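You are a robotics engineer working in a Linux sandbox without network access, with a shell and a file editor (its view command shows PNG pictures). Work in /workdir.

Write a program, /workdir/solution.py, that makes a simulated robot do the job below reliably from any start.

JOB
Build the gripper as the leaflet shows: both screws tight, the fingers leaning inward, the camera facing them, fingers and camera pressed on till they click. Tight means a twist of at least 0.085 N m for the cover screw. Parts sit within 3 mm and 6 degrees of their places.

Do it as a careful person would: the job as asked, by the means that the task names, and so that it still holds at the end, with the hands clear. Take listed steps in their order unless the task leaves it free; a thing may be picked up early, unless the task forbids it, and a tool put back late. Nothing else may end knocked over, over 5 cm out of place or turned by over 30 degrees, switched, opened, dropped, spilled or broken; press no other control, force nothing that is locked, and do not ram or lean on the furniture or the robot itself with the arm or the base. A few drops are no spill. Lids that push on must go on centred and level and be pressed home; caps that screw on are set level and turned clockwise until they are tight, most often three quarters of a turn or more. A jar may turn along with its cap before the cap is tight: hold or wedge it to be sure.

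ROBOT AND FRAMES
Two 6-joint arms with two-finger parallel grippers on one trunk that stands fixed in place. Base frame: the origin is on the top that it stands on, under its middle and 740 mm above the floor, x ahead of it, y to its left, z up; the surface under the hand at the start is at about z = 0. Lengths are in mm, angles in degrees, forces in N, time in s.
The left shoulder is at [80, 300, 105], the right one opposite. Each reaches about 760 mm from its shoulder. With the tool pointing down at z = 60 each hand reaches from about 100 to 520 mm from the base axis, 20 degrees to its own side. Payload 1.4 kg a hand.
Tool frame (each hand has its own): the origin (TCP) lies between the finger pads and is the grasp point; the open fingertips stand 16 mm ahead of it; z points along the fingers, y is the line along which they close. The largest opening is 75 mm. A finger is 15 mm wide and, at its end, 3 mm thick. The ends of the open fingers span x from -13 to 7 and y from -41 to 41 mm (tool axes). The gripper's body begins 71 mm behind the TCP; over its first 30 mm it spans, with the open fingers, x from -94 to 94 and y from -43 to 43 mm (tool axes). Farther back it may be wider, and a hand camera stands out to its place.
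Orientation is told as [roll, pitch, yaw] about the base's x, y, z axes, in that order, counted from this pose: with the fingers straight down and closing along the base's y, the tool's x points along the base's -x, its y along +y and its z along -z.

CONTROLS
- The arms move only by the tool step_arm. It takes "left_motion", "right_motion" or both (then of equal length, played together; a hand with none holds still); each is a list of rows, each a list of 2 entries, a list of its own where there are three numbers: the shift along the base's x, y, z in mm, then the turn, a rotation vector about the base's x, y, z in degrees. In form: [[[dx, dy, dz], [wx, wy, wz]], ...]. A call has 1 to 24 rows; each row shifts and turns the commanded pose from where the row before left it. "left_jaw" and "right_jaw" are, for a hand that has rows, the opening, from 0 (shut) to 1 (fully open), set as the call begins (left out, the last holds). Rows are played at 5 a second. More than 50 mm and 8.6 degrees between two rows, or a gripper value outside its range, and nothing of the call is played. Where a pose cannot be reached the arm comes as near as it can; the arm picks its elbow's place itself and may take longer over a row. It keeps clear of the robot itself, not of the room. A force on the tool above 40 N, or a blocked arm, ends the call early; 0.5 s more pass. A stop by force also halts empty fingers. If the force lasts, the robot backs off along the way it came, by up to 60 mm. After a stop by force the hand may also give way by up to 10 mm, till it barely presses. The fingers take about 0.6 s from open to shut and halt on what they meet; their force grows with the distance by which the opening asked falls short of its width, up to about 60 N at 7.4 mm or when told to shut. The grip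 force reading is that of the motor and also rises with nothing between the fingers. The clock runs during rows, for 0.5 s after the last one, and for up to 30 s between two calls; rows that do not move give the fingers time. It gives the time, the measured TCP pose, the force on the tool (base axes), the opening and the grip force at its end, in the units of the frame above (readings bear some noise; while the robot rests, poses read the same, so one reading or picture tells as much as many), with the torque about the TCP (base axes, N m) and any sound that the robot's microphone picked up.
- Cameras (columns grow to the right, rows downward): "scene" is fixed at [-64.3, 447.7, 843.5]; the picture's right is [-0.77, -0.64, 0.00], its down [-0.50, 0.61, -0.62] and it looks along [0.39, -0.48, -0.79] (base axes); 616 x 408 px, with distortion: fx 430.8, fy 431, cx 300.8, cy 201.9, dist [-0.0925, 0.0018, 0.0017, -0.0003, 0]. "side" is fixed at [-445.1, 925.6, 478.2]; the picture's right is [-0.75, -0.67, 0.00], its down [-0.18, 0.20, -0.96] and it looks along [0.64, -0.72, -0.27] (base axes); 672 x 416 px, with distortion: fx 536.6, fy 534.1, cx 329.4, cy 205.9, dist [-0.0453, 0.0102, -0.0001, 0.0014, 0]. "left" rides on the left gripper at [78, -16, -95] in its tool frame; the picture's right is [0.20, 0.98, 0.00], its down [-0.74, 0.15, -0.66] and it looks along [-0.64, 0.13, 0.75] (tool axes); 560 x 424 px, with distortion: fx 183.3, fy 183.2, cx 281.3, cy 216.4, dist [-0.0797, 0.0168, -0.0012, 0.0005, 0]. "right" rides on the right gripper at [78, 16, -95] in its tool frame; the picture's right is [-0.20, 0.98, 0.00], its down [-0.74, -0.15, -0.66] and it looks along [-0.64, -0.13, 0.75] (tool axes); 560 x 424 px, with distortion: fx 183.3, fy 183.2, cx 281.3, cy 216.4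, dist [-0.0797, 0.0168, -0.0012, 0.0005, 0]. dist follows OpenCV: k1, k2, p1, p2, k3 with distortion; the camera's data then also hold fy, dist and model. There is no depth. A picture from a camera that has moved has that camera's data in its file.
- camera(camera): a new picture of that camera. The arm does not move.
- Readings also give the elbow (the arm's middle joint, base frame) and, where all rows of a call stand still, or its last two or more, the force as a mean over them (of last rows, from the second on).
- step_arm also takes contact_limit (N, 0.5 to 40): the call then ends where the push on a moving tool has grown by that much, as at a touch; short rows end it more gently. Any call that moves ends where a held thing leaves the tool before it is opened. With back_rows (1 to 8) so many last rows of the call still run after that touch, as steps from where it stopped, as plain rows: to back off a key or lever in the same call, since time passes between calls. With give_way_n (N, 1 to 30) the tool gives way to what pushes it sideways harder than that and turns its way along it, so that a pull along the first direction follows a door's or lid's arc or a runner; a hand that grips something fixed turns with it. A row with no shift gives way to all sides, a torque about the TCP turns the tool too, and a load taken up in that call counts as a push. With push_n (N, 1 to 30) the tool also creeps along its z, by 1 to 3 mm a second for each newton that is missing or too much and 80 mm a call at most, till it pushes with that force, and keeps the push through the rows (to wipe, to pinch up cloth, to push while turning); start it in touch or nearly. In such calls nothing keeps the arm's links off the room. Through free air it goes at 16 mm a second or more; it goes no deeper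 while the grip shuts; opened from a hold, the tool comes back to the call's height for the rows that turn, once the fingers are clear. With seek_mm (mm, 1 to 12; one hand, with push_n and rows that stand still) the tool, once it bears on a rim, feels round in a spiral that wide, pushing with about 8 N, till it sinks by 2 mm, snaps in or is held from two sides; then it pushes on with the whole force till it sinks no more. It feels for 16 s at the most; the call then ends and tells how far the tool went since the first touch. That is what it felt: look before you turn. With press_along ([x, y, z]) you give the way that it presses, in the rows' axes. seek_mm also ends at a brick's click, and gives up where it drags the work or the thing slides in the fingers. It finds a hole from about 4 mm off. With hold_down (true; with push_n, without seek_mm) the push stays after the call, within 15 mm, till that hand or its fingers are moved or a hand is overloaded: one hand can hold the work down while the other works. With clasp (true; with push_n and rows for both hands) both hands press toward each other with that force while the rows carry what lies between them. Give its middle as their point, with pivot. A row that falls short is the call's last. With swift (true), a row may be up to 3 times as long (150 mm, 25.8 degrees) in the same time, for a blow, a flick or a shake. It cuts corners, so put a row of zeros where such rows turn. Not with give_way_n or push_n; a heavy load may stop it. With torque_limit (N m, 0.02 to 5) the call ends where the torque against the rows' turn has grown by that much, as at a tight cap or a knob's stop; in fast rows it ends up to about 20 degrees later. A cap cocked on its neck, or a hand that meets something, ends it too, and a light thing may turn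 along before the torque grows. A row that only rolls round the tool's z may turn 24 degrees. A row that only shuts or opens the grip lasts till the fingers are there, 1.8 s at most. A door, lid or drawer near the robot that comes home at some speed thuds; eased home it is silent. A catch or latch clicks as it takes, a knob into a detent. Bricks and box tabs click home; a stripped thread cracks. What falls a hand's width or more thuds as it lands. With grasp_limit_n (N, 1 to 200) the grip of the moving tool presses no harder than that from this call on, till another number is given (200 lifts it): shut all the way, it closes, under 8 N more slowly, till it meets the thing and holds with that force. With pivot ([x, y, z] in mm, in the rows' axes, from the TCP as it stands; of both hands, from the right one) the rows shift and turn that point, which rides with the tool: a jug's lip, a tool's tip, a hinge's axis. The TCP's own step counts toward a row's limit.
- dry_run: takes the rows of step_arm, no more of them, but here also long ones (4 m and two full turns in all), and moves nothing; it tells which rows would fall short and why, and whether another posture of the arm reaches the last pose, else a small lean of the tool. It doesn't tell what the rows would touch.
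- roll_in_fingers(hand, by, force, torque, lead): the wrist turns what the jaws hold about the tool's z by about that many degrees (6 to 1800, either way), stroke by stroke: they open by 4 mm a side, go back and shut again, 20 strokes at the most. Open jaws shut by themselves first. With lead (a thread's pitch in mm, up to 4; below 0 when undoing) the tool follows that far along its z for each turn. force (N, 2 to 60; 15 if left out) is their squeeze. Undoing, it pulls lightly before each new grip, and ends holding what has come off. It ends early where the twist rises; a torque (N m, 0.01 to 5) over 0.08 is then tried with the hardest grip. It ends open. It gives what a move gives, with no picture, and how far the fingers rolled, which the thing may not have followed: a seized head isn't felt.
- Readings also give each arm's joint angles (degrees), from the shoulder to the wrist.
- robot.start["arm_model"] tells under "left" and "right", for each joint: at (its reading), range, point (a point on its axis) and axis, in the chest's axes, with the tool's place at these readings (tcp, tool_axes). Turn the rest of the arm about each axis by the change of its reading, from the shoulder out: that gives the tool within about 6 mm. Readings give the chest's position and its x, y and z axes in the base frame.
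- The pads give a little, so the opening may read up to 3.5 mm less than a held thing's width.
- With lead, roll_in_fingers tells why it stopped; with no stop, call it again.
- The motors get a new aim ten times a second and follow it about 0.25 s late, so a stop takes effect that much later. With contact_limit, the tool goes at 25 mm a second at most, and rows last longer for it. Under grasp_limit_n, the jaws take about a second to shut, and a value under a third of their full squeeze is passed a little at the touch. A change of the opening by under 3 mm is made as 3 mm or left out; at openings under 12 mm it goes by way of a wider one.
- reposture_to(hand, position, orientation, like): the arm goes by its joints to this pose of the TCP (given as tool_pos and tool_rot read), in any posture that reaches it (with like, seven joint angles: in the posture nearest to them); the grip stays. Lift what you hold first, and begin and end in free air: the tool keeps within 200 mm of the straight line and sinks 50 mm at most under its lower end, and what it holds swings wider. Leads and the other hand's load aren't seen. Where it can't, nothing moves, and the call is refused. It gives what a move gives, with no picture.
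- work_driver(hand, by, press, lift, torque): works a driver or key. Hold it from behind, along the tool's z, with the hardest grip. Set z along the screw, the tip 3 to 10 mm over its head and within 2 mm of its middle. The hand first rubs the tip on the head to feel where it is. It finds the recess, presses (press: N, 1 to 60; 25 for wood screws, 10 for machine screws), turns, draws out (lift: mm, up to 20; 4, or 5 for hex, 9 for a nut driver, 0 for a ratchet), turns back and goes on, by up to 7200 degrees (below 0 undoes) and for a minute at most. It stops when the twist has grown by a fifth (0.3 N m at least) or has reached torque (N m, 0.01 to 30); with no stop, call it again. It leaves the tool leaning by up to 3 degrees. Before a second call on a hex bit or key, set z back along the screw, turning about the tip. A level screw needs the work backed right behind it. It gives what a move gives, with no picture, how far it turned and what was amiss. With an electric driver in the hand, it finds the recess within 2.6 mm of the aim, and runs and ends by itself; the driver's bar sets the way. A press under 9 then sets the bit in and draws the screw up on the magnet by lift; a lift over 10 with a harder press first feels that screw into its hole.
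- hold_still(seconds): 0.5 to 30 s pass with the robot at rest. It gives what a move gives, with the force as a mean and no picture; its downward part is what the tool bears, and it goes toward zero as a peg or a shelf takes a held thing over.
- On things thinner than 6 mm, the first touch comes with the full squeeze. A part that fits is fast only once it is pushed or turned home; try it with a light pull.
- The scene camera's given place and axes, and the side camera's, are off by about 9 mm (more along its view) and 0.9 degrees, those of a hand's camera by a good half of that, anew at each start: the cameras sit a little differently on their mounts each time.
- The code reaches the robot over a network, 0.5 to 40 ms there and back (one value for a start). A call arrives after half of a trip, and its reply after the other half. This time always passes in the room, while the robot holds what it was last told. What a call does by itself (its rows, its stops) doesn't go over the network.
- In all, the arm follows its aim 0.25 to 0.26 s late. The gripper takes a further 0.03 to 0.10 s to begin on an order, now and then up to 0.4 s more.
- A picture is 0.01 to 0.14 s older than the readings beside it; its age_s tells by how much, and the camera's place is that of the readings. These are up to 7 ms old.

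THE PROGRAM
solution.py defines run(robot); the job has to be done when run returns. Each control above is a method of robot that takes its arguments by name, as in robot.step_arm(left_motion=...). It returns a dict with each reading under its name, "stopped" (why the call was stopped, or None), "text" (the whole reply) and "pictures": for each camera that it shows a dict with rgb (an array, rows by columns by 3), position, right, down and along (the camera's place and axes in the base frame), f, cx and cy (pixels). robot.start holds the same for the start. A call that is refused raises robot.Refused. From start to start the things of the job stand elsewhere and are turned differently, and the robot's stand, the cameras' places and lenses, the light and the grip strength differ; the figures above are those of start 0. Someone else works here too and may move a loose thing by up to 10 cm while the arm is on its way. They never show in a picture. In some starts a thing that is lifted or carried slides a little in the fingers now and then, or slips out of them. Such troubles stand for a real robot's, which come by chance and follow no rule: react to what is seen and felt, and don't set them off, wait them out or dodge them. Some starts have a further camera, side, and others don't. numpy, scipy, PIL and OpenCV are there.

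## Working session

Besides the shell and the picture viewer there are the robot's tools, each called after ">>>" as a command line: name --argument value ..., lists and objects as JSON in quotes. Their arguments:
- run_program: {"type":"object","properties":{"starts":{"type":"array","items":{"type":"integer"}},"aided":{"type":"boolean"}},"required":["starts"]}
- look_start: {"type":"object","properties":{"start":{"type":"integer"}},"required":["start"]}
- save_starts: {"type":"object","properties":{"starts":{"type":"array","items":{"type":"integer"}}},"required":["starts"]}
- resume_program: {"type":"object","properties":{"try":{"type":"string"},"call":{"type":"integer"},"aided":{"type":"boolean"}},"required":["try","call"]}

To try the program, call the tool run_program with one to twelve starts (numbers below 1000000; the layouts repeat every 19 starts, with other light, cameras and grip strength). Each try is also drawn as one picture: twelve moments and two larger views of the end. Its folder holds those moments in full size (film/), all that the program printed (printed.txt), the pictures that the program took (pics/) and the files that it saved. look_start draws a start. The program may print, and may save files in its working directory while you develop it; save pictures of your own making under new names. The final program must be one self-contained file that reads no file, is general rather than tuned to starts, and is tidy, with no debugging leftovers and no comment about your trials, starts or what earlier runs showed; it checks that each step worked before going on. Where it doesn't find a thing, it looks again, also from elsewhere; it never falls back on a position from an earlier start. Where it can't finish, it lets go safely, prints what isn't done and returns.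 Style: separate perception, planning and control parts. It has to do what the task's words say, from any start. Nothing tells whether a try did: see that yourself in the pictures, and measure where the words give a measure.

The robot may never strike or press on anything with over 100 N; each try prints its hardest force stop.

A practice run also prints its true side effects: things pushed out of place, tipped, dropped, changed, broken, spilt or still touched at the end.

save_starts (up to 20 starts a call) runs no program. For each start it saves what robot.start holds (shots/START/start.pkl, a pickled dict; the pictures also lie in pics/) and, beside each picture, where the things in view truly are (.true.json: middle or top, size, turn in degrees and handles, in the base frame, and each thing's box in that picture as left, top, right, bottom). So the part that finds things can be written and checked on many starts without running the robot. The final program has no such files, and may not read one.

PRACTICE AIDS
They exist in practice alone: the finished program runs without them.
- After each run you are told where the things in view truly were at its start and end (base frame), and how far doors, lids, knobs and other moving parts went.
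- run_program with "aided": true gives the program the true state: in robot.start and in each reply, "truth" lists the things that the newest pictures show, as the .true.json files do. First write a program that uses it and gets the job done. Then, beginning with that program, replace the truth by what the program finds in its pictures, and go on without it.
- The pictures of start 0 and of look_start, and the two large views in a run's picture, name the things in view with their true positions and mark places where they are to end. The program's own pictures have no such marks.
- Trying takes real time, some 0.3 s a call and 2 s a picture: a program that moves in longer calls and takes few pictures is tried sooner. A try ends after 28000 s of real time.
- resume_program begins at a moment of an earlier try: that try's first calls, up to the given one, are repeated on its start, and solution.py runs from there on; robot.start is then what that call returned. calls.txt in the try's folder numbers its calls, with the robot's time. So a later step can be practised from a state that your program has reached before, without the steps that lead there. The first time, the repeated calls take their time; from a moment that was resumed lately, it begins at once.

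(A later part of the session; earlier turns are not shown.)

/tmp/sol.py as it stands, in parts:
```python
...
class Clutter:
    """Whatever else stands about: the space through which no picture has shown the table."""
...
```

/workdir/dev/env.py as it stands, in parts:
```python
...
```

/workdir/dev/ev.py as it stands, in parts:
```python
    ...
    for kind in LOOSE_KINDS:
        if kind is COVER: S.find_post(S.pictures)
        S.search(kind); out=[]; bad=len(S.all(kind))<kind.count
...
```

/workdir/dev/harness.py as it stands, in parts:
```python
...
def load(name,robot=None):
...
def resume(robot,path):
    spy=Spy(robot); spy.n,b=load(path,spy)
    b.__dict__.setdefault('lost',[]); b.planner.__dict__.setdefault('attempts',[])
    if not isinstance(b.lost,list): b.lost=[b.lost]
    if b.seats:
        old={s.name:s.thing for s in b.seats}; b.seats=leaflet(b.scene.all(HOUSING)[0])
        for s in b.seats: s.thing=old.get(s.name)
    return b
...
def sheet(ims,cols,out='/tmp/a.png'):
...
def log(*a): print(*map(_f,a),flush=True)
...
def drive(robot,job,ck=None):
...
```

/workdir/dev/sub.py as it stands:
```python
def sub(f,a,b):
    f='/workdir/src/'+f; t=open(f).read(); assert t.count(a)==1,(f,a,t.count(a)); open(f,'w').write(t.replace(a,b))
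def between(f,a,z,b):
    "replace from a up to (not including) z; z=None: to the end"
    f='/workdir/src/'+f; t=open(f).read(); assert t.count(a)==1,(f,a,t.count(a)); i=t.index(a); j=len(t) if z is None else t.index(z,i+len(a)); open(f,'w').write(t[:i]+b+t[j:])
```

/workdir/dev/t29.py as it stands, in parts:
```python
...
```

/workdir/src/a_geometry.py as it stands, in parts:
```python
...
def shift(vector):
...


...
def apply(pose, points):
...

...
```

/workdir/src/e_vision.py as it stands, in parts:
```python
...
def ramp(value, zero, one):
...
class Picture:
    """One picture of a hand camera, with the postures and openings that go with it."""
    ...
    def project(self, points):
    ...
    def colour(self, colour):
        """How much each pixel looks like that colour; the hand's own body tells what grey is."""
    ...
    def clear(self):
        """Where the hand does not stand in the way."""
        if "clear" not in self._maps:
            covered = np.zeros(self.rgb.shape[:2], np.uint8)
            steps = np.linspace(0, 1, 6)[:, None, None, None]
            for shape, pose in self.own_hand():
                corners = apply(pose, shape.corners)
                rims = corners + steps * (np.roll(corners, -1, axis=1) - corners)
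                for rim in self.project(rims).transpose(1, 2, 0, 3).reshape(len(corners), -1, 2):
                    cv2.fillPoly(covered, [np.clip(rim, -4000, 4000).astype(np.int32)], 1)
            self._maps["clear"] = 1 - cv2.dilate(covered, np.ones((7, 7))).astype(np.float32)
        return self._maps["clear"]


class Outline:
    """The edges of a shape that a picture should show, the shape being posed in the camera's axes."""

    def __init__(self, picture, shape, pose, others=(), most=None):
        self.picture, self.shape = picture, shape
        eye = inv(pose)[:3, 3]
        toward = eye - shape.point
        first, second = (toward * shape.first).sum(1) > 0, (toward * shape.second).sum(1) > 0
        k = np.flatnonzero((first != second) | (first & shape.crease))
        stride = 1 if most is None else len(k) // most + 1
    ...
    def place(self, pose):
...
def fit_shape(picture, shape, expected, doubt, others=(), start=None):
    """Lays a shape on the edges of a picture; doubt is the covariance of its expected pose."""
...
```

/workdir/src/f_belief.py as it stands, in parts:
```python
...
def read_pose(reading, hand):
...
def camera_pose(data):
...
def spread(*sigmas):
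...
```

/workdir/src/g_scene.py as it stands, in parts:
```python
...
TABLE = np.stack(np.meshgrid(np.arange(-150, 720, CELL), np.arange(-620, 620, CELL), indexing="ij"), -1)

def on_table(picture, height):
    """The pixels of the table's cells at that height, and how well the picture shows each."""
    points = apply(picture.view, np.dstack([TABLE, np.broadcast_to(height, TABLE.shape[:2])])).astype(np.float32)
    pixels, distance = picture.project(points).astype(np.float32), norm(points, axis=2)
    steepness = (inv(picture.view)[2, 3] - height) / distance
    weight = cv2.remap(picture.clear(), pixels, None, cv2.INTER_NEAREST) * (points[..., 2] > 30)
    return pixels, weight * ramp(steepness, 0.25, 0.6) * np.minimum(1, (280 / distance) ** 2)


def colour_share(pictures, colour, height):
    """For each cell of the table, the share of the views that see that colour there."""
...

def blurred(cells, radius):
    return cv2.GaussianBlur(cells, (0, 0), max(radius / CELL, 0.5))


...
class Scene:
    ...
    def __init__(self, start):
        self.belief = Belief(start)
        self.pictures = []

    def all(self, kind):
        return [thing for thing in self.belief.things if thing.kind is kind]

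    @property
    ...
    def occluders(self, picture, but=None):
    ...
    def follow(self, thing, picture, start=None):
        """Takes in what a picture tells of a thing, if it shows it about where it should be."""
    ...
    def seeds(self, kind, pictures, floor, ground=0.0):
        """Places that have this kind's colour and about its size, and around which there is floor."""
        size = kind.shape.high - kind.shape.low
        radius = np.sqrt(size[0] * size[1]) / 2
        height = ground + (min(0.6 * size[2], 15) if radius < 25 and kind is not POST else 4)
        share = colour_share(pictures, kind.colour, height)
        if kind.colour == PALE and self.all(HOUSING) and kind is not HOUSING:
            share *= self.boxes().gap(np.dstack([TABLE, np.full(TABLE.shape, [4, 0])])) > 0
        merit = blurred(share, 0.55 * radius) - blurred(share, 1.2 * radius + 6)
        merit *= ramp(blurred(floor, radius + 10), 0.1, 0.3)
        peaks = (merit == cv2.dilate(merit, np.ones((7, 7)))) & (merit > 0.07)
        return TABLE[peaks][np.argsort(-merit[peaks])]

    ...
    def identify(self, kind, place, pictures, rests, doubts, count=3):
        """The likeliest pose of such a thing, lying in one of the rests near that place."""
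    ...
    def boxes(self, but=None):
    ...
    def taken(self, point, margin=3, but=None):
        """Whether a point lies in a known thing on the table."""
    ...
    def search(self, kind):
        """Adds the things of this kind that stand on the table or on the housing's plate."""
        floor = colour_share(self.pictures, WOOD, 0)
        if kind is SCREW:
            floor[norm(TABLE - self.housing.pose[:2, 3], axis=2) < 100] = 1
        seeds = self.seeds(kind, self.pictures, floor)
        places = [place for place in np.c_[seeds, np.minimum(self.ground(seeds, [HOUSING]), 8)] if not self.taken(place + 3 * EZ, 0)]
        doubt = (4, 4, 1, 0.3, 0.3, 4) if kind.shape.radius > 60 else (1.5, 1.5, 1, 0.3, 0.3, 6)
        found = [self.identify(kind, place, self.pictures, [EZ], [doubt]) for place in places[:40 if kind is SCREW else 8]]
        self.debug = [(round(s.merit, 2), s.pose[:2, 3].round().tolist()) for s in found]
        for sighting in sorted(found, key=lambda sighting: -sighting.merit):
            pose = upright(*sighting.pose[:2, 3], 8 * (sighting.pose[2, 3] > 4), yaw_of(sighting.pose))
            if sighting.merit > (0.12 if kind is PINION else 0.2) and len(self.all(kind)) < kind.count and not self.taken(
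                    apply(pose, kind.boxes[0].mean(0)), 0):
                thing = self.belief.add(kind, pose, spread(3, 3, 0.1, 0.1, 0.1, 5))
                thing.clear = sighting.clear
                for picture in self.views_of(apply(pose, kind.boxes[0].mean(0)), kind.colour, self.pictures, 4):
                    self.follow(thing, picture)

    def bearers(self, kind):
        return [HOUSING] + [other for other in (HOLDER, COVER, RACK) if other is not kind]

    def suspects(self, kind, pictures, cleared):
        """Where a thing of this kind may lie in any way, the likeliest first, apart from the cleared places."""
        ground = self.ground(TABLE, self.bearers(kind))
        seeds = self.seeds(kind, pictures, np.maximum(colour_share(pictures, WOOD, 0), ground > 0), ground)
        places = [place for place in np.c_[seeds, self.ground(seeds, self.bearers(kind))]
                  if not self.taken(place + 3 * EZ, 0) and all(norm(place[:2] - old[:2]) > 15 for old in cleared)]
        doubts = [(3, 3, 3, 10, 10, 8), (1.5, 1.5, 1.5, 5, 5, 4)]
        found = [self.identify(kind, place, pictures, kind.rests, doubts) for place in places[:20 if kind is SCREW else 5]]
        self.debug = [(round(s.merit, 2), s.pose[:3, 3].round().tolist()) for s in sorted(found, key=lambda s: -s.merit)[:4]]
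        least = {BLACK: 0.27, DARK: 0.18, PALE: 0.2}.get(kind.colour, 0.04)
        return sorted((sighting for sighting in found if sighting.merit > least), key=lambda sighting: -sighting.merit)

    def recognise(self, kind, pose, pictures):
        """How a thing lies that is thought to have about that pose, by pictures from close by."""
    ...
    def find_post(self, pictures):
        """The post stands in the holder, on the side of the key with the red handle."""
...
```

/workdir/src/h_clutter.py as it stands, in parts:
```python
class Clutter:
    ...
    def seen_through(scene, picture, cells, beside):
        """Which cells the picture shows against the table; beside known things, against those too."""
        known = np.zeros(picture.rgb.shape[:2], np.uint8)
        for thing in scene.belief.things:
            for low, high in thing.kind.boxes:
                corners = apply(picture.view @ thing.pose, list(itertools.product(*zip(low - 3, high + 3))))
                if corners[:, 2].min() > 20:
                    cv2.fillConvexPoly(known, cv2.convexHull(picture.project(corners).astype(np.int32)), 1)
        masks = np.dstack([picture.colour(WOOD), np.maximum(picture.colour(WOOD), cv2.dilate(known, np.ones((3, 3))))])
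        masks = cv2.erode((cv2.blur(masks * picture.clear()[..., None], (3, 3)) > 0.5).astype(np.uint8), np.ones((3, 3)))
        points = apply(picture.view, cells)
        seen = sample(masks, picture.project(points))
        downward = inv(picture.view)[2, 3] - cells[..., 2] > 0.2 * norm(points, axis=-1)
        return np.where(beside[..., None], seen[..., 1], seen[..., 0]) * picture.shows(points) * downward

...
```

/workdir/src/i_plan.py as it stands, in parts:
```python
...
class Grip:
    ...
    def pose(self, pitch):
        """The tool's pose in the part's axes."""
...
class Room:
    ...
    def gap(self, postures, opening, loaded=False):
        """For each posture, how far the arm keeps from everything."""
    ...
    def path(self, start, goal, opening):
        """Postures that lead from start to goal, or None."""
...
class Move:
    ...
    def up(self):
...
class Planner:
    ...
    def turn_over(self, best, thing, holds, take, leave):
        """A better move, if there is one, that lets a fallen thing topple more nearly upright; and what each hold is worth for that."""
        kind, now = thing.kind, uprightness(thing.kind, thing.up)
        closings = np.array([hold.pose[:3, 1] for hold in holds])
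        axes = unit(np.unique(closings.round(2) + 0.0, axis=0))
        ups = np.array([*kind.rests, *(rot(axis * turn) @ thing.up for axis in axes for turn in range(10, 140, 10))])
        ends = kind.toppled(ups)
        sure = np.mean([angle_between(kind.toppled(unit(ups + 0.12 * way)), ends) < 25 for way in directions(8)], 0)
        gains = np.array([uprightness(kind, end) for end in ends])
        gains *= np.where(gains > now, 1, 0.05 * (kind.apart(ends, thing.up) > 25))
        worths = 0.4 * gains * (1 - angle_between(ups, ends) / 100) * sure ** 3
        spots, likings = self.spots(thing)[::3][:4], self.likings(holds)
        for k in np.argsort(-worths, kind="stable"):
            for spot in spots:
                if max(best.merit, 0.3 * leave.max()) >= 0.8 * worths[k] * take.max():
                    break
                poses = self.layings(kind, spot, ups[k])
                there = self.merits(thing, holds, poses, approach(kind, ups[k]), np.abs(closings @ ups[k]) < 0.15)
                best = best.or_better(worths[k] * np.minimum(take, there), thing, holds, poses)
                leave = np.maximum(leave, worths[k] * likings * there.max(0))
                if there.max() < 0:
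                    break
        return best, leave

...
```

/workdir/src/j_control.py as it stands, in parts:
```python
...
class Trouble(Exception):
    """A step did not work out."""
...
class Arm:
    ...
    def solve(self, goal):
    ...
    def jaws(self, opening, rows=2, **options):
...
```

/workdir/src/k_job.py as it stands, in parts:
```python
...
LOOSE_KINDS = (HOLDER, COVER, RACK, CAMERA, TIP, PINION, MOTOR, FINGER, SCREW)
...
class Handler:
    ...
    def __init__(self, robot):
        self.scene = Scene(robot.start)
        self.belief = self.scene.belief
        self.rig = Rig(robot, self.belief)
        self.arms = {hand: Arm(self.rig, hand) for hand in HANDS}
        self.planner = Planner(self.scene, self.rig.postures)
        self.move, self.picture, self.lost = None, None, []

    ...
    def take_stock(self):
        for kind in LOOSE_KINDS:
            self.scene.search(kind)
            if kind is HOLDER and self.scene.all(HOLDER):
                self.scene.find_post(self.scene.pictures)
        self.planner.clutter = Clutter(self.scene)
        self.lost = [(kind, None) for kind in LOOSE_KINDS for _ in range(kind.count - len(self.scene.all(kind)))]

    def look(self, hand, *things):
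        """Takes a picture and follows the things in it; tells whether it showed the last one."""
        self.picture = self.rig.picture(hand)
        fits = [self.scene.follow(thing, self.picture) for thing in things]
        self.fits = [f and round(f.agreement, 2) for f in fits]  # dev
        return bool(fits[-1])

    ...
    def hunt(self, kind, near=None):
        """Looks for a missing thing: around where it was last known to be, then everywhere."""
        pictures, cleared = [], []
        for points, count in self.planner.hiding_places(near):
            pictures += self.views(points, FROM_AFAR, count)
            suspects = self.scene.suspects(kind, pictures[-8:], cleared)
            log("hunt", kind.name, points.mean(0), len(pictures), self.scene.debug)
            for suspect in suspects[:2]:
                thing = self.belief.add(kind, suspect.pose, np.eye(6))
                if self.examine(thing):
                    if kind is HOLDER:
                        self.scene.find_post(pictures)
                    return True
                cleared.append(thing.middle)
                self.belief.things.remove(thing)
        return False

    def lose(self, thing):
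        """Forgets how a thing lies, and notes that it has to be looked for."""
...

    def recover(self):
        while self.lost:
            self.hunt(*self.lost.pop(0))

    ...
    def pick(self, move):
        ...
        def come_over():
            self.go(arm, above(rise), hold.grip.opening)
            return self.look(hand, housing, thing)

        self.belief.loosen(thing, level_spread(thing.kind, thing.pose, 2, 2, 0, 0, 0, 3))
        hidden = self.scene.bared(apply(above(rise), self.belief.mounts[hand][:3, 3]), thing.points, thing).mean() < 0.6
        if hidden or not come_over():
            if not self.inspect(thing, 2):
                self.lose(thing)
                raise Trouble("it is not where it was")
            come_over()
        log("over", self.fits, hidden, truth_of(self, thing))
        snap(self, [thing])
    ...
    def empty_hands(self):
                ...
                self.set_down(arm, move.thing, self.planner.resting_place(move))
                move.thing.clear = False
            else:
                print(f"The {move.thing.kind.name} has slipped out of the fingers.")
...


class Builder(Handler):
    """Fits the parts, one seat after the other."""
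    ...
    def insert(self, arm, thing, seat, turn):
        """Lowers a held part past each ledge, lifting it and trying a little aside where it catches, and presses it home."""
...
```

```bash
cd /workdir/runs/039_start5; cut -c1-170 log.txt | grep -v '^tried\|^relaxed\|^twists\|^inspect\|^  !\|^The ' | sed 's/\.00//g' | awk '/^camera post: no hand/{c++} !(c>=2 && c<11)' | sed 's/^recognised [a-z ]*/rec /' | head -150;  cat /tmp/p1.txt /tmp/p2.txt | wc -l;  grep -h '!!!\|???\|Error' /tmp/p[12].txt | sed 's/\.00//g'; awk '$NF>35' /tmp/p[12].txt | sed 's/\.00//g'
```

```text
camera post 0.68 left G(0,w8,lip0) 0.68 [-0 -0 1] 0 False
over (None,0.59) False T[-0.6 0.8 0.1 y-5 t0/0]
lifted [-1.03 -0.10 1.87 0 -0.36 -0.06] (0.75) 7 T[-2.8 -1.0 -0.6 y-1 t0/0]
camera post: DEV DROP
hunt camera post [371.97 -56.75 10] 4 ((0.10,(207,1,2)),(0.08,(284,-175,3)),(0.06,(454,7,14)),(0,(336,205,0)))
hunt camera post [494.26 -56.75 10] 6 ((0.12,(205,2,2)),(0.07,(245,233,6)),(0,(336,205,0)),(0,(273,-245,4)))
hunt camera post [409.76 59.56 10] 8 ((0.08,(336,248,6)),(0.06,(238,218,4)),(0,(444,161,4)),(0,(444,90,4)))
hunt camera post [273.03 15.13 10] 10 ((0.11,(299,-227,-4)),(0.08,(209,241,10)),(0,(444,161,4)),(0,(444,90,4)))
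hunt camera post [273.03 -128.63 10] 12 ((0.17,(442,44,9)),(0.14,(530,146,27)),(0.10,(271,-182,-4)),(0,(444,161,4)))
hunt camera post [409.76 -173.06 10] 14 ((0.38,(578,-4,7)),(0.30,(443,42,5)),(0.09,(589,38,6)),(0,(444,100,4)))
rec 0.36 False [-0.42 -0.91 -0.02] [582.06 -39.95 7.41]
examined True T[-211.0 -13.9 36.2 y-77 t0/87]
camera post: no hand can take it there
rec 0.36 True [-0.56 0.83 0.05] [580 -31.89 8.57]
examined True T[-209.6 -24.1 36.0 y-78 t0/88]
camera post: no hand can take it there
* HOPELESS camera post Hopeless('the camera post could not be fitted')
Traceback (most recent call last):
  File "/workdir/dev/drop.py", line 26, in drop_test
    b.persist(b.fit,seat); print('* FITTED',seat.name)
    ~~~~~~~~~^^^^^^^^^^^^
  File "/workdir/src/k_job.py", line 288, in persist
    raise Hopeless(f"the {seat.name} could not be fitted")
env.Hopeless: the camera post could not be fitted
== camerapost: call 219, t=533.9 real 581 cpu 74 wait {'step_arm': 413.7, 'camera': 72.2}
first fingertip 0.68 right G(-90,w14,lip0) 0.68 [0 0 1] 1 False
first fingertip: it is not where it was
hunt fingertip [547.08 -190.23 10] 4 ((0.76,(609,-175,2)),(0,(312,-38,0)))
rec 0.84 True [-0.01 -0.01 1] [609.72 -175.69 13.94]
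examined True T[-0.4 0.6 -2.2 y0 t0/0]
first fingertip 0.62 right G(-45,w215436011575412,lip0) 0.62 [-0.01 -0.01 1] None ([269.93 39.94],[-0.01 -0.01 1])
over (None,0.96) False T[-0.3 0.3 -2.2 y1 t0/0]
lifted [0.28 -0.21 -0.94 -0.05 -0.05 0.01] (0.79) 20.30 T[-1.0 0.0 -2.4 y1 t0/1]
first fingertip: DEV DROP
hunt fingertip [526.42 -130.84 10] 4 ((0.79,(527,-132,3)),(0.78,(300,-28,25)))
rec 0.76 True [-0.01 -0 1] [527.63 -132.43 11.49]
examined True T[-0.6 0.4 0.1 y-1 t0/1]
first fingertip 0.39 right G(0,w18,lip0) 0.97 [-0.01 -0 1] None ([270 40],[0 0 1])
over (0.76,0.92) False T[-1.2 0.2 0.1 y-1 t0/1]
lifted [2.61 0.01 1.54 0 -0.16 0] (0.95) 16.80 T[-1.5 -1.0 0.5 y0 t0/1]
set down [-0.30 -0.41 -2.14 0.09 0.07 -0.12] [-0.09 0.01 2.62]
first fingertip 0.97 left G(-90,w14,lip0) 0.97 [0 -0 1] 1 False
over (0.96,0.82) False T[-0.1 -0.2 0.5 y-0 t0/0]
lifted [0 0.36 -0.58 0 -0 0] (0.80) 12.50 T[-0.5 -0.0 0.2 y-0 t0/0]
* RECOVERED first fingertip
set down [-0.57 0.42 -0.56 -0 0.04 -0.03] [0.22 -0.89 4.72]
== firstfingertip: call 342, t=739.1 real 806 cpu 88 wait {'step_arm': 587.7, 'camera': 105.9}
camera 0.59 right G(180,w32,lip0) 0.59 [0 0 1] 0 False
over (0.66,0.80) False T[-4.5 -1.7 -0.0 y-0 t0/0]
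lifted [1.33 0.09 0.81 -0.01 -0.11 0] (0.83) 31.20 T[-2.9 -1.1 -0.8 y-0 t0/0]
camera: DEV DROP
hunt camera [352.76 -158.46 10] 4 ((0.62,(163,-200,36)))
rec 0.67 True [-0 0.01 -1] [162.85 -195.11 18.52]
examined True T[0.3 -0.9 -1.7 y0 t180/180]
camera 0.08 right G(0,w32,lip0) 0.72 [-0 0.01 -1] None ([185.88 -134.69],[-0.87 0.01 -0.50])
over (0.72,0.88) False T[-0.2 -0.2 -1.7 y0 t180/180]
lifted [-0.13 -0.09 0.10 -0.06 -0.39 -0.03] (0.82) 31.20 T[-0.2 -0.2 -1.6 y-0 t180/180]
set down [-2.15 -1.50 1.64 -0.33 -1.22 -0.22] [0.46 -0.83 2.63]
hunt camera [187.46 -132.37 10] 4 ((0.66,(186,-157,22)))
rec 0.63 False [-1 0.01 0] [189.68 -140.15 21.04]
examined True T[0.1 -1.1 -0.8 y80 t90/90]
camera 0.20 left G(180,w32,lip0) 0.72 [-1 0.01 0] None ([199.41 120.65],[-0.50 0.01 0.87])
over (None,0.83) False T[1.2 -0.8 -0.8 y80 t90/90]
lifted [0.29 0.13 -0.14 0.01 0.20 -0.09] (0.84) 31.20 T[0.2 -1.5 -1.5 y-28 t89/89]
set down [1.43 0.28 4.01 -0.43 -1.34 0.27] [0.47 0.34 3.66]
hunt camera [197.03 118.81 10] 4 ((0.71,(191,116,1)),(0.28,(505,37,18)))
rec 0.70 True [0 -0 1] [189.15 118.79 17.27]
examined True T[0.7 0.0 -0.4 y-0 t0/0]
camera 0.80 left G(0,w32,lip0) 0.90 [0 -0 1] 0 False
over (0.90,0.83) False T[1.0 0.4 -0.4 y-1 t0/0]
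lifted [-1.15 0.06 -0.41 -0.02 0.15 -0.01] (0.83) 31.20 T[-0.1 -0.4 -0.5 y-2 t0/0]
* RECOVERED camera
set down [0.50 -0.51 -0.18 0.21 -0.01 -0.23] [-0.10 0.52 6.85]
== camera: call 498, t=1098.4 real 1340 cpu 147 wait {'step_arm': 997.6, 'camera': 161.8}
rec 0.42 False [0 -0 1] [515.01 226.38 5.20]
examined True T[0.3 -1.6 -0.2 y-0 t0/0]
pinion 0.90 left G(15,w27.4,lip0) 0.97 [0.01 -0 1] 1 False
over (0.95,0.81) False T[0.9 -1.0 -0.1 y-0 t0/0]
lifted [-1.22 -0.29 -0.73 -0.07 0.25 -0.24] (0.74) 25.70 T[1.3 -2.7 -0.9 y0 t0/0]
pinion: DEV DROP
hunt pinion [516.41 236.52 10] 4 ((0.28,(524,251,-0)))
rec 0.39 True [0 -0 1] [524.49 251.17 5]
examined True T[1.0 -2.3 -0.1 y-0 t0/0]
pinion 0.90 left G(-75,w27.4,lip0) 0.97 [-0 -0 1] 2 False
over (0.81,0.81) False T[0.7 -2.8 -0.1 y-0 t0/0]
lifted [-0.02 -0 0.44 -0.08 -0.02 0.13] (0.74) 25.70 T[0.5 -2.8 -0.8 y-0 t0/0]
* RECOVERED pinion
set down [0.51 0.02 -0.13 -0.03 -0.13 -0.19] [-0.42 0.20 5.60]
== pinion: call 567, t=1217.1 real 1562 cpu 158 wait {'step_arm': 1179.3, 'camera': 190.6}
cover 0.90 left G(-15,w21.9,lip0) 0.90 [0 0 1] 0 False
over (None,0.60) False T[1.9 -3.9 0.0 y0 t0/0]
lifted [1.12 0.16 0.52 0.05 0.18 -0.12] (0.56) 20.70 T[0.5 -4.4 0.2 y0 t1/1]
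cover: DEV DROP
hunt cover [377.53 262.82 10] 4 ((0.62,(379,259,8)),(0.12,(52,211,-4)),(0.10,(599,278,13)),(0.04,(207,316,19)))
rec 0.63 False [-0.07 -0.01 1] [379.90 259.12 12.28]
examined True T[0.3 -1.4 0.0 y-0 t4/4]
cover 0.97 left G(165,w21.9,lip0) 0.97 [-0.07 -0.01 1] 0 False
over (0.81,0.87) False T[0.7 -1.5 -0.0 y-0 t4/4]
SLID 1.08 1.35 [1.23 0.03 -0.60 0.22 -0.31 -0.10]
lifted [-0.78 0.02 0.74 0.16 -0.35 -0.12] (0.62) 20.70 T[0.7 -0.5 -0.7 y-0 t4/3]
* RECOVERED cover
SLID 1.06 1.33 [1.73 -0.15 -0.63 0.31 -0.64 1.41]
set down [0.49 0.43 -0.09 -0.04 0.15 0.06] [-0.18 -1.01 1.67]
== cover: call 627, t=1325.3 real 1760 cpu 169 wait {'step_arm': 1342.6, 'camera': 213.8}
first screw 0.97 left G(15,w9.9,lip0) 0.97 [0 0 1] 0 False
over (0.69,0.85) False T[0.8 -0.0 0.0 y0 t0/0]
lifted [-0.35 -0.13 0.71 0.01 -0.04 -0.09] (0.66) 8.60 T[0.8 0.1 -0.4 y0 t0/0]
first screw: DEV DROP
hunt screw [258.77 -27.82 10] 4 ((0.43,(304,24,16)),(0.21,(406,-47,2)),(0.20,(408,-153,2)),(0.20,(279,-240,1)))
rec 0.54 True [0 -0.02 -1] [304.08 24.91 9.21]
examined True T[0.4 -0.5 -0.3 y0 t180/179]
first screw 0.06 left G(30,w9.9,lip0) 0.68 [-0 -0.02 -1] None ([266.20 -6.85],[-0.75 -0.45 -0.49])
over (0.79,0.84) True T[0.6 -0.6 -0.1 y0 t180/179]
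lifted [-0.70 -0.15 0 0.26 -0.39 0.17] (0.69) 8.20 T[2.3 -1.4 -0.2 y0 t179/179]
set down [-2.10 -2.40 -2.09 0.31 0.14 -0.23] [-0.14 -2.96 4.99]
hunt screw [266.61 -6.92 10] 4 ((0.56,(263,-16,2)),(0.25,(404,-18,2)),(0.20,(352,103,14)),(0.19,(284,-264,3)))
rec 0.57 True [0.59 -0.78 0.22] [266.91 -8.89 4.15]
examined True T[0.2 -0.6 -0.2 y0 t78/78]
first screw 0.29 left G(-113,w9.9,lip0) 0.97 [-0.37 -0.90 0.22] None ([276.98 5.34],[-0.37 -0.90 0.22])
over (0.94,0.70) False T[0.5 -0.6 -0.2 y0 t78/78]
lifted [-0.27 -0.68 0.62 0.11 -0.05 0.21] (0.73) 8.60 T[0.7 -0.8 -0.8 y0 t78/77]
set down [0.84 0.24 -0.11 -0.01 -0.13 -0.15] [-0.09 -0.49 3.95]
hunt screw [276.91 6.58 10] 4 ((0.62,(277,7,2)),(0.23,(288,-252,8)),(0.21,(190,111,4)),(0.16,(-52,254,20)))
rec 0.56 True [0.48 -0.85 0.22] [270.69 0.98 3.98]
examined True T[0.7 -0.2 -0.1 y0 t78/77]
first screw 0.71 right G(30,w9.9,lip0) 0.90 [0.85 0.48 0.22] 0 False
over (0.70,0.73) False T[1.3 -0.2 -0.1 y0 t78/77]
lifted [0.45 0.34 0.12 0.01 -0.02 -0.23] (0.80) 8.60 T[0.1 -0.3 -0.1 y0 t78/77]
* RECOVERED first screw
set down [0.11 -1.27 0.40 -0.24 0.05 0.12] [0.42 0.70 4.07]
== firstscrew: call 776, t=1684.0 real 2352 cpu 273 wait {'step_arm': 1773.5, 'camera': 270.6}
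hunt screw [278.65 -1.30 10] 4 ((0.59,(279,-1,2)),(0.31,(438,-145,39)),(0.26,(221,240,8)),(0.21,(557,-49,10)))
rec 0.54 True [0.58 -0.78 0.21] [270.37 -1.45 3.96]
examined True T[0.2 -0.7 -0.0 y0 t78/78]
first slide 0.97 left G(0,w12,lip0) 0.97 [0 0 1] 0 False
over (0.81,0.95) False T[0.5 -2.0 0.0 y-0 t0/0]
lifted [0.35 0.01 0.77 0.02 -0.32 -0.08] (0.95) 10.90 T[0.4 -1.0 -0.6 y0 t0/0]
first slide: the left arm fell short: stopped in row 4 (left hand): the held thing left the tool; the commanded pose is now the measured one
hunt toothed slide [475.03 208.80 10] 4 ((0.60,(486,214,-0)),(0.13,(542,434,11)),(0.11,(526,515,17)),(0.05,(590,412,23)))
rec 0.63 True [-0 -0.01 1] [471.19 232.57 13.82]
examined True T[0.5 -2.2 -0.2 y-1 t0/0]
first slide 0.97 left G(90,w10,lip0) 0.97 [-0 -0 1] 0 False
over (0.91,0.91) False T[0.6 -1.8 -0.2 y-1 t0/0]
lifted [-0.01 -0.29 -1.29 0.07 0.02 0.03] (0.93) 9 T[1.4 -1.4 -0.2 y-1 t0/0]
* RECOVERED first slide
set down [-0.83 0.63 0.04 -0.10 0.29 0.02] [1.06 -1.26 3.92]
== firstslide: call 861, t=1854.3 real 2598 cpu 297 wait {'step_arm': 1967.8, 'camera': 299.0}
* FINISHED
188
toothed slide [0.38 -0.93 -0] [387 -182] 1slide:r0.78>l0.78>r0.78>r0.78>l0.78>l0.78>r0.68>??? 163
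screw [0 0 1] [554 -266] 1screw:!!! 2
toothed slide [0.38 -0.93 -0] [206 230] 1slide:l0.78>l0.78>r0.78>r0.78>r0.78>l0.78>r0.78>??? 85
toothed slide [0.38 -0.93 -0] [350 192] 1slide:l0.78>r0.78>l0.78>r0.78>r0.78>l0.78>l0.78>??? 171
toothed slide [0.38 -0.93 -0] [432 -122] 1slide:r0.78>l0.78>l0.78>r0.78>l0.78>r0.78>l0.68>??? 156
toothed slide [0.38 -0.93 -0] [522 86] 1slide:l0.72>r0.78>r0.78>r0.78>l0.78>l0.78>l0.70>??? 90
IndexError: list index out of range
toothed slide [0.38 -0.93 -0] [355 -216] 1slide:r0.78>l0.78>l0.78>r0.78>r0.78>l0.78>l0.78>??? 152
fingertip [0 0 1] [123 -268] 1finger:!!! 1
pinion [-0.26 0.97 -0] [245 -258] pinion:r0.06>(30:0)r0.83 50
toothed slide [0.38 -0.93 -0] [387 -182] 1slide:r0.78>l0.78>r0.78>r0.78>l0.78>l0.78>r0.68>??? 163
screw [-0 0 -1] [523 -59] 1screw:r0.06>(41:79)r0.60 74
toothed slide [0.38 -0.93 -0] [206 230] 1slide:l0.78>l0.78>r0.78>r0.78>r0.78>l0.78>r0.78>??? 85
screw [-0 0 -1] [423 319] 1screw:l0.06>(41:79)l0.44 81
fingertip [-0 -0 -1] [236 -324] 1finger:r0.07>(40:90)r0.16>(20:0)r0.90 43
toothed slide [0.38 -0.93 -0] [350 192] 1slide:l0.78>r0.78>l0.78>r0.78>r0.78>l0.78>l0.78>??? 171
toothed slide [-0 1 0] [157 270] 1slide:l0.08>l0.20>(20:0)l0.96 52
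toothed slide [0.38 -0.93 -0] [432 -122] 1slide:r0.78>l0.78>l0.78>r0.78>l0.78>r0.78>l0.68>??? 156
toothed slide [-1 -0 -0] [436 -33] 1slide:l0.12>(60:0)r0.97 49
screw [-0 0 -1] [430 42] 1screw:r0.06>(41:79)r0.23>(7:79)r0.60 92
pinion [0.71 -0.71 0] [168 -301] pinion:r0.07>r0.17>(30:180)l0.83 55
toothed slide [0.38 -0.93 -0] [522 86] 1slide:l0.72>r0.78>r0.78>r0.78>l0.78>l0.78>l0.70>??? 90
toothed slide [-1 -0 -0] [436 -33] 1slide:l0.12>(60:0)l0.97 45
screw [-0 0 -1] [165 -38] 1screw:l0.06>(41:79)r0.48 80
Traceback (most recent call last):
  File "/workdir/dev/t29.py", line 6, in <module>
    kind=seat.kind; loose=[t for t in S.all(kind) if not t.fitted]; thing=loose[0]
                                                                          ~~~~~^^^
IndexError: list index out of range
toothed slide [0.38 -0.93 -0] [355 -216] 1slide:r0.78>l0.78>l0.78>r0.78>r0.78>l0.78>l0.78>??? 152
toothed slide [-0 1 0] [137 153] 1slide:l0.08>r0.20>(20:0)l0.97 58
screw [-0 0 -1] [398 5] 1screw:l0.06>(41:79)l0.41 94
fingertip [-0 -0 -1] [526 279] 1finger:l0.07>(30:90)l0.12>(30:0)l0.97 43
```

```bash
cd /workdir/dev; pkill -f t29.py; python - <<'EOF'
from sub import *
sub('i_plan.py','np.abs(closings @ ups[k]) < 0.15)','np.abs(closings @ ups[k]) < np.abs(closings @ thing.up) + 0.15)')
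between('g_scene.py','def on_table(','def blurred','''def colour_share(pictures, colour, height, masking=()):
    """For each cell of the table at that height, the share of the views that see that colour there, past the masking things."""
    votes, total = 0, 0.05
    for picture in pictures:
        points = apply(picture.view, np.dstack([TABLE, np.broadcast_to(height, TABLE.shape[:2])])).astype(np.float32)
        pixels, distance = picture.project(points).astype(np.float32), norm(points, axis=2)
        weight = cv2.remap(picture.clear() * (1 - picture.silhouettes(masking, 1)), pixels, None, cv2.INTER_NEAREST)
        weight = weight * (points[..., 2] > 30) * ramp((inv(picture.view)[2, 3] - height) / distance, 0.25, 0.6)
        weight *= np.minimum(1, (280 / distance) ** 2)
        found, wood = (cv2.remap(picture.colour(c), pixels, None, cv2.INTER_LINEAR) for c in (colour, WOOD))
        votes = votes + weight * found
        total = total + weight * (0.2 + 0.8 * np.minimum(found + wood, 1))
    return (votes / total).astype(np.float32)


''')
sub('e_vision.py','''        return self._maps["clear"]
''','''        return self._maps["clear"]

    def silhouettes(self, things, margin):
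        """The pixels that things on the table take up."""
        covered = np.zeros(self.rgb.shape[:2], np.uint8)
        for thing in things:
            for low, high in thing.kind.boxes:
                corners = apply(self.view @ thing.pose, list(itertools.product(*zip(low - margin, high + margin))))
                if corners[:, 2].min() > 20:
                    cv2.fillConvexPoly(covered, cv2.convexHull(self.project(corners).astype(np.int32)), 1)
        return covered
''')
between('h_clutter.py','        known = np.zeros(','        masks = np.dstack','        known = picture.silhouettes(scene.belief.things, 3)\n')
sub('g_scene.py','''        share = colour_share(pictures, kind.colour, height)
        if kind.colour == PALE and self.all(HOUSING) and kind is not HOUSING:
            share *= self.boxes().gap(np.dstack([TABLE, np.full(TABLE.shape, [4, 0])])) > 0
''','''        masking = [thing for thing in self.belief.things if not thing.hand and kind is not HOUSING
                   and (kind.colour == PALE or thing.kind.colour != PALE)]
        share = colour_share(pictures, kind.colour, height, masking)
''')
sub('g_scene.py','''    def suspects(self, kind, pictures, cleared):
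        """Where a thing of this kind may lie in any way, the likeliest first, apart from the cleared places."""''','''    def suspects(self, kind, pictures, possible):
        """Where a thing of this kind may lie in any way, the likeliest first, among the possible places."""''')
sub('g_scene.py','''
                  if not self.taken(place + 3 * EZ, 0) and all(norm(place[:2] - old[:2]) > 15 for old in cleared)]''','''
                  if not self.taken(place + 3 * EZ, 0) and possible(place)]''')
sub('g_scene.py','places[:20 if kind is SCREW else 5]]','places[:20 if kind is SCREW else 7]]')
sub('k_job.py','''        pictures, cleared = [], []
        for points''','''        pictures, cleared = [], list(self.mirages.get(kind, ()))

        def possible(place):
            free = near is None or self.planner.clutter.gap(np.array([[*place[:2], 10, 0]]))[0] > 5
            return free and all(norm(place[:2] - old[:2]) > 15 for old in cleared)

        for points''')
sub('k_job.py','pictures[-8:], cleared)','pictures[-8:], possible)')
EOF
cat > t32.py <<'EOF'
from pl import *
import glob
n,b=load('../runs/039_start5/ck_camerapost.pkl'); print(n); print(open('../runs/039_start5/calls.txt').read().split('\n')[50:70]); print(sorted(glob.glob('../runs/039_start5/pics/*'))[:30])
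EOF
python t32.py | cut -c1-1500; ls /tmp/ck*.pkl | wc -l; cat t22.py
```

```text
219
['51 95.5 s step_arm', '52 96.2 s step_arm', '53 96.2 s camera', '54 97.1 s step_arm', '55 97.8 s step_arm', '56 98.5 s step_arm', '57 99.3 s step_arm', '58 100.0 s step_arm', '59 100.7 s step_arm', '60 101.4 s step_arm', '61 101.4 s camera', '62 103.0 s step_arm', '63 105.1 s step_arm', '64 105.2 s camera', '65 107.0 s step_arm', '66 108.8 s step_arm', '67 110.4 s step_arm', '68 111.5 s step_arm', '69 113.6 s step_arm', '70 117.4 s step_arm']
['../runs/039_start5/pics/066_left.json', '../runs/039_start5/pics/066_left.png', '../runs/039_start5/pics/069_left.json', '../runs/039_start5/pics/069_left.png', '../runs/039_start5/pics/078_left.json', '../runs/039_start5/pics/078_left.png', '../runs/039_start5/pics/082_left.json', '../runs/039_start5/pics/082_left.png', '../runs/039_start5/pics/091_left.json', '../runs/039_start5/pics/091_left.png', '../runs/039_start5/pics/093_left.json', '../runs/039_start5/pics/093_left.png', '../runs/039_start5/pics/097_right.json', '../runs/039_start5/pics/097_right.png', '../runs/039_start5/pics/099_right.json', '../runs/039_start5/pics/099_right.png', '../runs/039_start5/pics/103_left.json', '../runs/039_start5/pics/103_left.png', '../runs/039_start5/pics/107_right.json', '../runs/039_start5/pics/107_right.png', '../runs/039_start5/pics/111_left.json', '../runs/039_start5/pics/111_left.png', '../runs/039_start5/pics/115_right.json', '../runs/039_start5/pics/115_right.png', '../runs/039_start5/pics/119_left.json', '../runs/039_start5/pics/119_left.png', '../runs/039_start5/pics/121_left.json', '../runs/039_start5/pics/121_left.png', '../runs/039_start5/pics/124_left.json', '../runs/039_start5/pics/124_left.png']
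19
from env import *
D=load(sys.argv[1]); ims=[]
S=Scene.__new__(Scene); b=type('B',(),{})(); b.scene=S
for i in map(int,sys.argv[2:]) if sys.argv[2:] else range(len(D)):
    kind,near,far,close,t,B=D[i]; S.belief=b.belief=B
    if not t: continue
    for p in far+close: B.aim(p)
    t0=time.time(); su=S.suspects(kind,far,[]); c=np.array(t['centre'])
    log(i,kind.name,'far',[(s.merit,int(norm(apply(s.pose,kind.shape.middle)-c))) for s in su],time.time()-t0)
    good=[s for s in su if norm(apply(s.pose,kind.shape.middle)-c)<25]
    t0=time.time(); r=S.recognise(kind,good[0].pose if good else shift([*c[:2]+3,0])@kind.lying(EZ),close)
    log('   close',r.merit,apply(r.pose,kind.shape.middle)-c,'tilt',t['tilt'],angle_between(r.pose[2,:3],EZ),'|',[(s.merit,s.evidence,int(kind.unlike(s.pose,r.pose))) for s in sorted(S.found,key=lambda s:-s.evidence)[:5]],time.time()-t0)
    th=B.add(kind,r.pose,np.eye(6)); ims+=[overlay(b,p,[th],half=kind.shape.radius+8,size=200) for p in close]
sheet(ims,8)
```

```bash
cd /workdir/dev; ls ../shots | head -30 | tr '\n' ' '; cat ../runs/039_start5/pics/078_left.json | head -c 700; cat >> harness.py <<'EOF'
def pic_from(b,path,start,opening=20):
    "rebuild a Picture from a try's pics folder"
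    d=json.load(open(path[:-4]+'.json')); d['rgb']=cv2.imread(path)[...,::-1].copy(); hand='left' if 'left' in os.path.basename(path) else 'right'
    mount=inv(read_pose(start,hand))@camera_pose(start['pictures'][hand]); q=b.belief.chains[hand].solve(camera_pose(d)@inv(mount))[0][0]
    P=Picture(d,hand,{**dict.fromkeys(HANDS,PARKED),hand:q},dict.fromkeys(HANDS,opening)); b.belief.aim(P); return P
EOF
cat > t32.py <<'EOF'
from pl import *
import glob
n,b=load('../runs/039_start5/ck_camerapost.pkl'); S=b.scene; st=pickle.load(open('../shots/5/start.pkl','rb'))
S.belief.things.remove(S.all(POST)[0])
ps=[pic_from(b,f,st) for f in sorted(glob.glob('../runs/039_start5/pics/*.png'))[4:8]]
su=S.suspects(POST,ps,lambda p:True); log(S.debug); log(S.seeds(POST,ps,colour_share(ps,WOOD,0))[:8])
r=S.identify(POST,np.array([371,-55,0.]),ps,POST.rests,[(3, 3, 3, 10, 10, 8), (1.5, 1.5, 1.5, 5, 5, 4)]); log([(s.merit,s.pose[:3,3],s.pose[2,:3]) for s in S.found])
sheet([p.rgb.astype(np.uint8) for p in ps],2)
EOF
OMP_NUM_THREADS=1 python t32.py | sed 's/\.00//g'
```

```text
0 1 10 11 12 13 14 15 16 17 18 2 3 4 5 6 7 8 9 {"position": [403.8, 15.3, 97.4], "right": [0.9602, 0.254, -0.1163], "down": [0.1487, -0.1121, 0.9825], "along": [0.2365, -0.9607, -0.1454], "f": 183.3, "cx": 281.3, "cy": 216.4, "fy": 183.2, "dist": [-0.0797, 0.0168, -0.0012, 0.0005, 0], "model": "radial", "age_s": 0.04}((0.28,(576,-89,4)),(0.27,(458,-126,24)),(0.21,(446,44,11)),(0.17,(443,102,2)))
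[[204 10] [576 -86] [192 220] [447 43] [180 -17] [93 -203] [-39 -203] [153 10]]
((0.29,[379.08 -55.25 -5.07],[0 -0.02 1]),(0.17,[389.14 -56.46 -7.16],[-0 -0.01 1]),(0.23,[379.95 -54.15 -6.27],[0.01 0.02 1]),(0.14,[384.33 -55.36 -10.36],[-0.07 0.08 0.99]),(0.15,[397.30 -58.38 -11.45],[-0.19 -0 0.98]))
```

View /tmp/a.png

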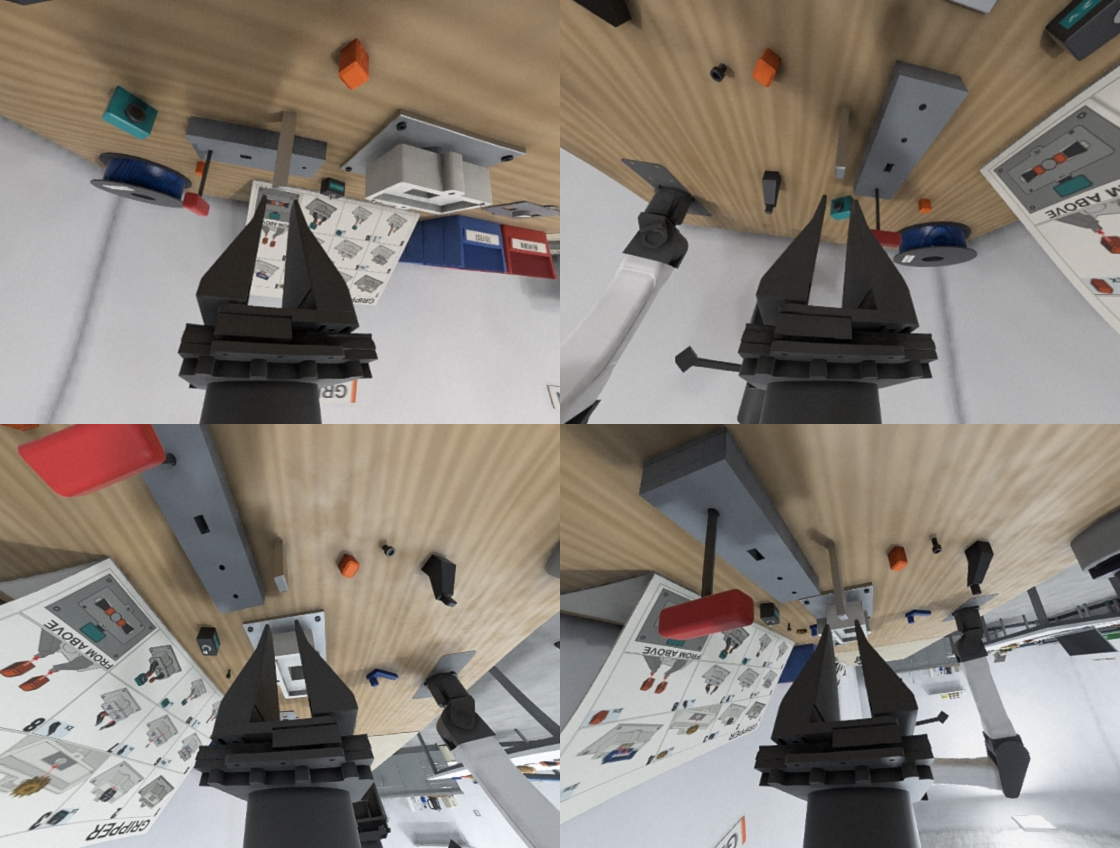

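```bash
cd /workdir/dev; python - <<'EOF'
from sub import *
between('g_scene.py','        size = kind.shape.high - kind.shape.low\n','        merit *= ramp(blurred(floor','''        size = kind.shape.high - kind.shape.low
        radius, merit = np.sqrt(size[0] * size[1]) / 2, 0
        masking = [thing for thing in self.belief.things if not thing.hand and kind is not HOUSING
                   and (kind.colour == PALE or thing.kind.colour != PALE)]
        for height in (8, size[2]) if kind is POST else (min(0.6 * size[2], 15) if radius < 25 else 4,):
            share = colour_share(pictures, kind.colour, ground + height, masking)
            merit = np.maximum(merit, blurred(share, 0.55 * radius) - blurred(share, 1.2 * radius + 6))
''')
EOF
cat > t32.py <<'EOF'
from pl import *
import glob
n,b=load('../runs/039_start5/ck_camerapost.pkl'); S=b.scene; st=pickle.load(open('../shots/5/start.pkl','rb'))
S.belief.things.remove(S.all(POST)[0])
for a in (4,6):
  ps=[pic_from(b,f,st) for f in sorted(glob.glob('../runs/039_start5/pics/*.png'))[4:4+a]]
  su=S.suspects(POST,ps,lambda p:b.planner.clutter.gap(np.array([[*p[:2],10,0]]))[0]>5); log(S.debug); log(S.seeds(POST,ps,colour_share(ps,WOOD,0))[:8])
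r=S.recognise(POST,shift([371,-55,0]),ps[:4]); log(r.merit,r.pose)
log([[(f.agreement,f.score) for f in [fit_shape(p,POST.shape,p.view@r.pose,spread(2,2,2,1,1,3),S.occluders(p))] if f] for p in ps])
EOF
OMP_NUM_THREADS=1 python t32.py | sed 's/\.00//g'; sed -i 's/if kind is COVER: S.find_post(S.pictures)/if kind is COVER: S.find_post(S.pictures)/' ev.py;  (OMP_NUM_THREADS=1 python ev.py 0 1 2 3 4 5 6 7 8 9 > /tmp/p1.txt 2>&1 &  OMP_NUM_THREADS=1 python ev.py 10 11 12 13 14 15 16 17 18 > /tmp/p2.txt 2>&1; wait); cat /tmp/p1.txt /tmp/p2.txt | grep -v 'post \[\|pinion .*UNCLEAR' | cut -c1-260
```

```text
((0.28,(380,-55,-5)),(0.24,(449,-25,35)),(0.16,(405,-55,-6)),(0.11,(210,-3,4)))
[[372 -56] [156 -26] [258 85] [138 -86] [207 7] [393 -80] [186 -86] [195 214]]
((0.40,(370,-58,-1)),(0.19,(466,-82,18)),(0.14,(467,-3,16)),(0.08,(141,-90,7)))
[[372 -56] [156 -26] [258 85] [138 -86] [408 -2] [207 7] [186 -86] [195 214]]
0.27 [[-0.16 -0.99 -0.02 378.99] [0.99 -0.16 -0.01 -55.22] [0 -0.03 1 -5.61] [0 0 0 1]]
(((0.92,0.42)),((0.74,0.38)),((0.78,0.51)),((0.80,0.36)),((0.93,0.63)),((0.63,0.42)))
start 0
start 1
start 2
      camera         [ 1.6 -0.2  0. ] -0.2 UNCLEAR | [(0.63, [489.0, -79.0]), (0.24, [223.0, 38.0])] true 
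start 3
start 4
start 5
start 6
start 7
      screw          [ 0.5 -0.1 -0. ] 0.0 [-0.1  0.3  0. ] -0.0 | [(0.43, [472.0, -18.0]), (0.25, [444.0, -74.0])] true 
start 8
      screw          [-0.8  2.  -0. ] 0.0 [ 0.4  1.3 -0. ] 0.0 | [(0.49, [464.0, 128.0]), (0.24, [429.0, -14.0]), (0.2, [-49.0, 328.0])] true 
start 9
start 10
start 11
start 12
start 13
start 14
start 15
  BAD screw          [-0.3  0.5 -0. ] -0.0 | [(0.42, [550.0, -197.0])] true [[447.0, 148.0], [551.0, -198.0]]
start 16
start 17
start 18
  BAD screw          [0.1 0.  0. ] -0.0 | [(0.47, [453.0, -195.0]), (0.17, [388.0, -477.0])] true [[453.0, -195.0], [388.0, -476.0]]
```

```bash
cd /workdir/dev; python - <<'EOF'
from sub import *
sub('g_scene.py','''        """Adds the things of this kind that stand on the table or on the housing's plate."""''','''        """Adds the things of this kind that stand on the table or on the housing's plate; gives the places of faint ones."""''')
sub('g_scene.py','''                    self.follow(thing, picture)

    def bearers''','''                    self.follow(thing, picture)
        return [sighting.pose[:3, 3] for sighting in sorted(found, key=lambda sighting: -sighting.merit)
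                if sighting.merit > 0.12 and not self.taken(apply(sighting.pose, kind.centre), 5)]

    def bearers''')
between('k_job.py','        for kind in LOOSE_KINDS:\n','    def look(','''        for kind in LOOSE_KINDS:
            hints = self.scene.search(kind) + [None] * kind.count
            self.lost += [(kind, hint) for hint in hints[:kind.count - len(self.scene.all(kind))]]
            if kind is HOLDER and self.scene.all(HOLDER):
                self.scene.find_post(self.scene.pictures)
        self.planner.clutter = Clutter(self.scene)
        if self.lost:
            self.recover()
            self.planner.clutter = Clutter(self.scene)

''')
sub('k_job.py','''        pictures, cleared = [], list(self.mirages.get(kind, ()))

        def possible(place):
            free = near is None or self''','''        pictures = []
        cleared = [place for place in self.misleading if (norm(self.misleading - place, axis=1) < 15).sum() > 2]

        def possible(place):
            free = kind is not POST or self''')
sub('k_job.py','''self.move, self.picture, self.lost = None, None, []''','''self.move, self.picture = None, None
        self.lost, self.misleading = [], []''')
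sub('k_job.py','''    def recover(self):''','''    def distrust(self, thing):
        """Loses a thing that could not be taken; a place that keeps misleading is not believed again."""
        self.misleading.append(thing.middle)
        self.lose(thing)

    def recover(self):''')
sub('k_job.py','''                self.lose(thing)
                raise Trouble("it is not where it was")''','''                self.distrust(thing)
                raise Trouble("it is not where it was")''')
sub('k_job.py','''            self.lose(thing)
            arm.jaws(hold''','''            self.distrust(thing)
            arm.jaws(hold''')
sub('k_job.py','''                    thing.clear = False
                raise''','''                    self.distrust(thing)
                raise''')
s=open('harness.py').read()
s=s.replace("b.__dict__.setdefault('lost',[]);","b.__dict__.setdefault('lost',[]); b.__dict__.setdefault('misleading',[]);")
open('harness.py','w').write(s)
EOF
cat > ../solution.py <<'EOF'
import sys; sys.path.insert(0,'/workdir/dev')
from env import *
def run(robot):
    drive(robot,Builder.build)
EOF
(OMP_NUM_THREADS=1 timeout 1500 sh -c "for a in 1 14 7; do python t29.py \$a 1 'toothed slide' finger; done" > /tmp/p1.txt 2>&1 &)
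```

```text
(no output)
```

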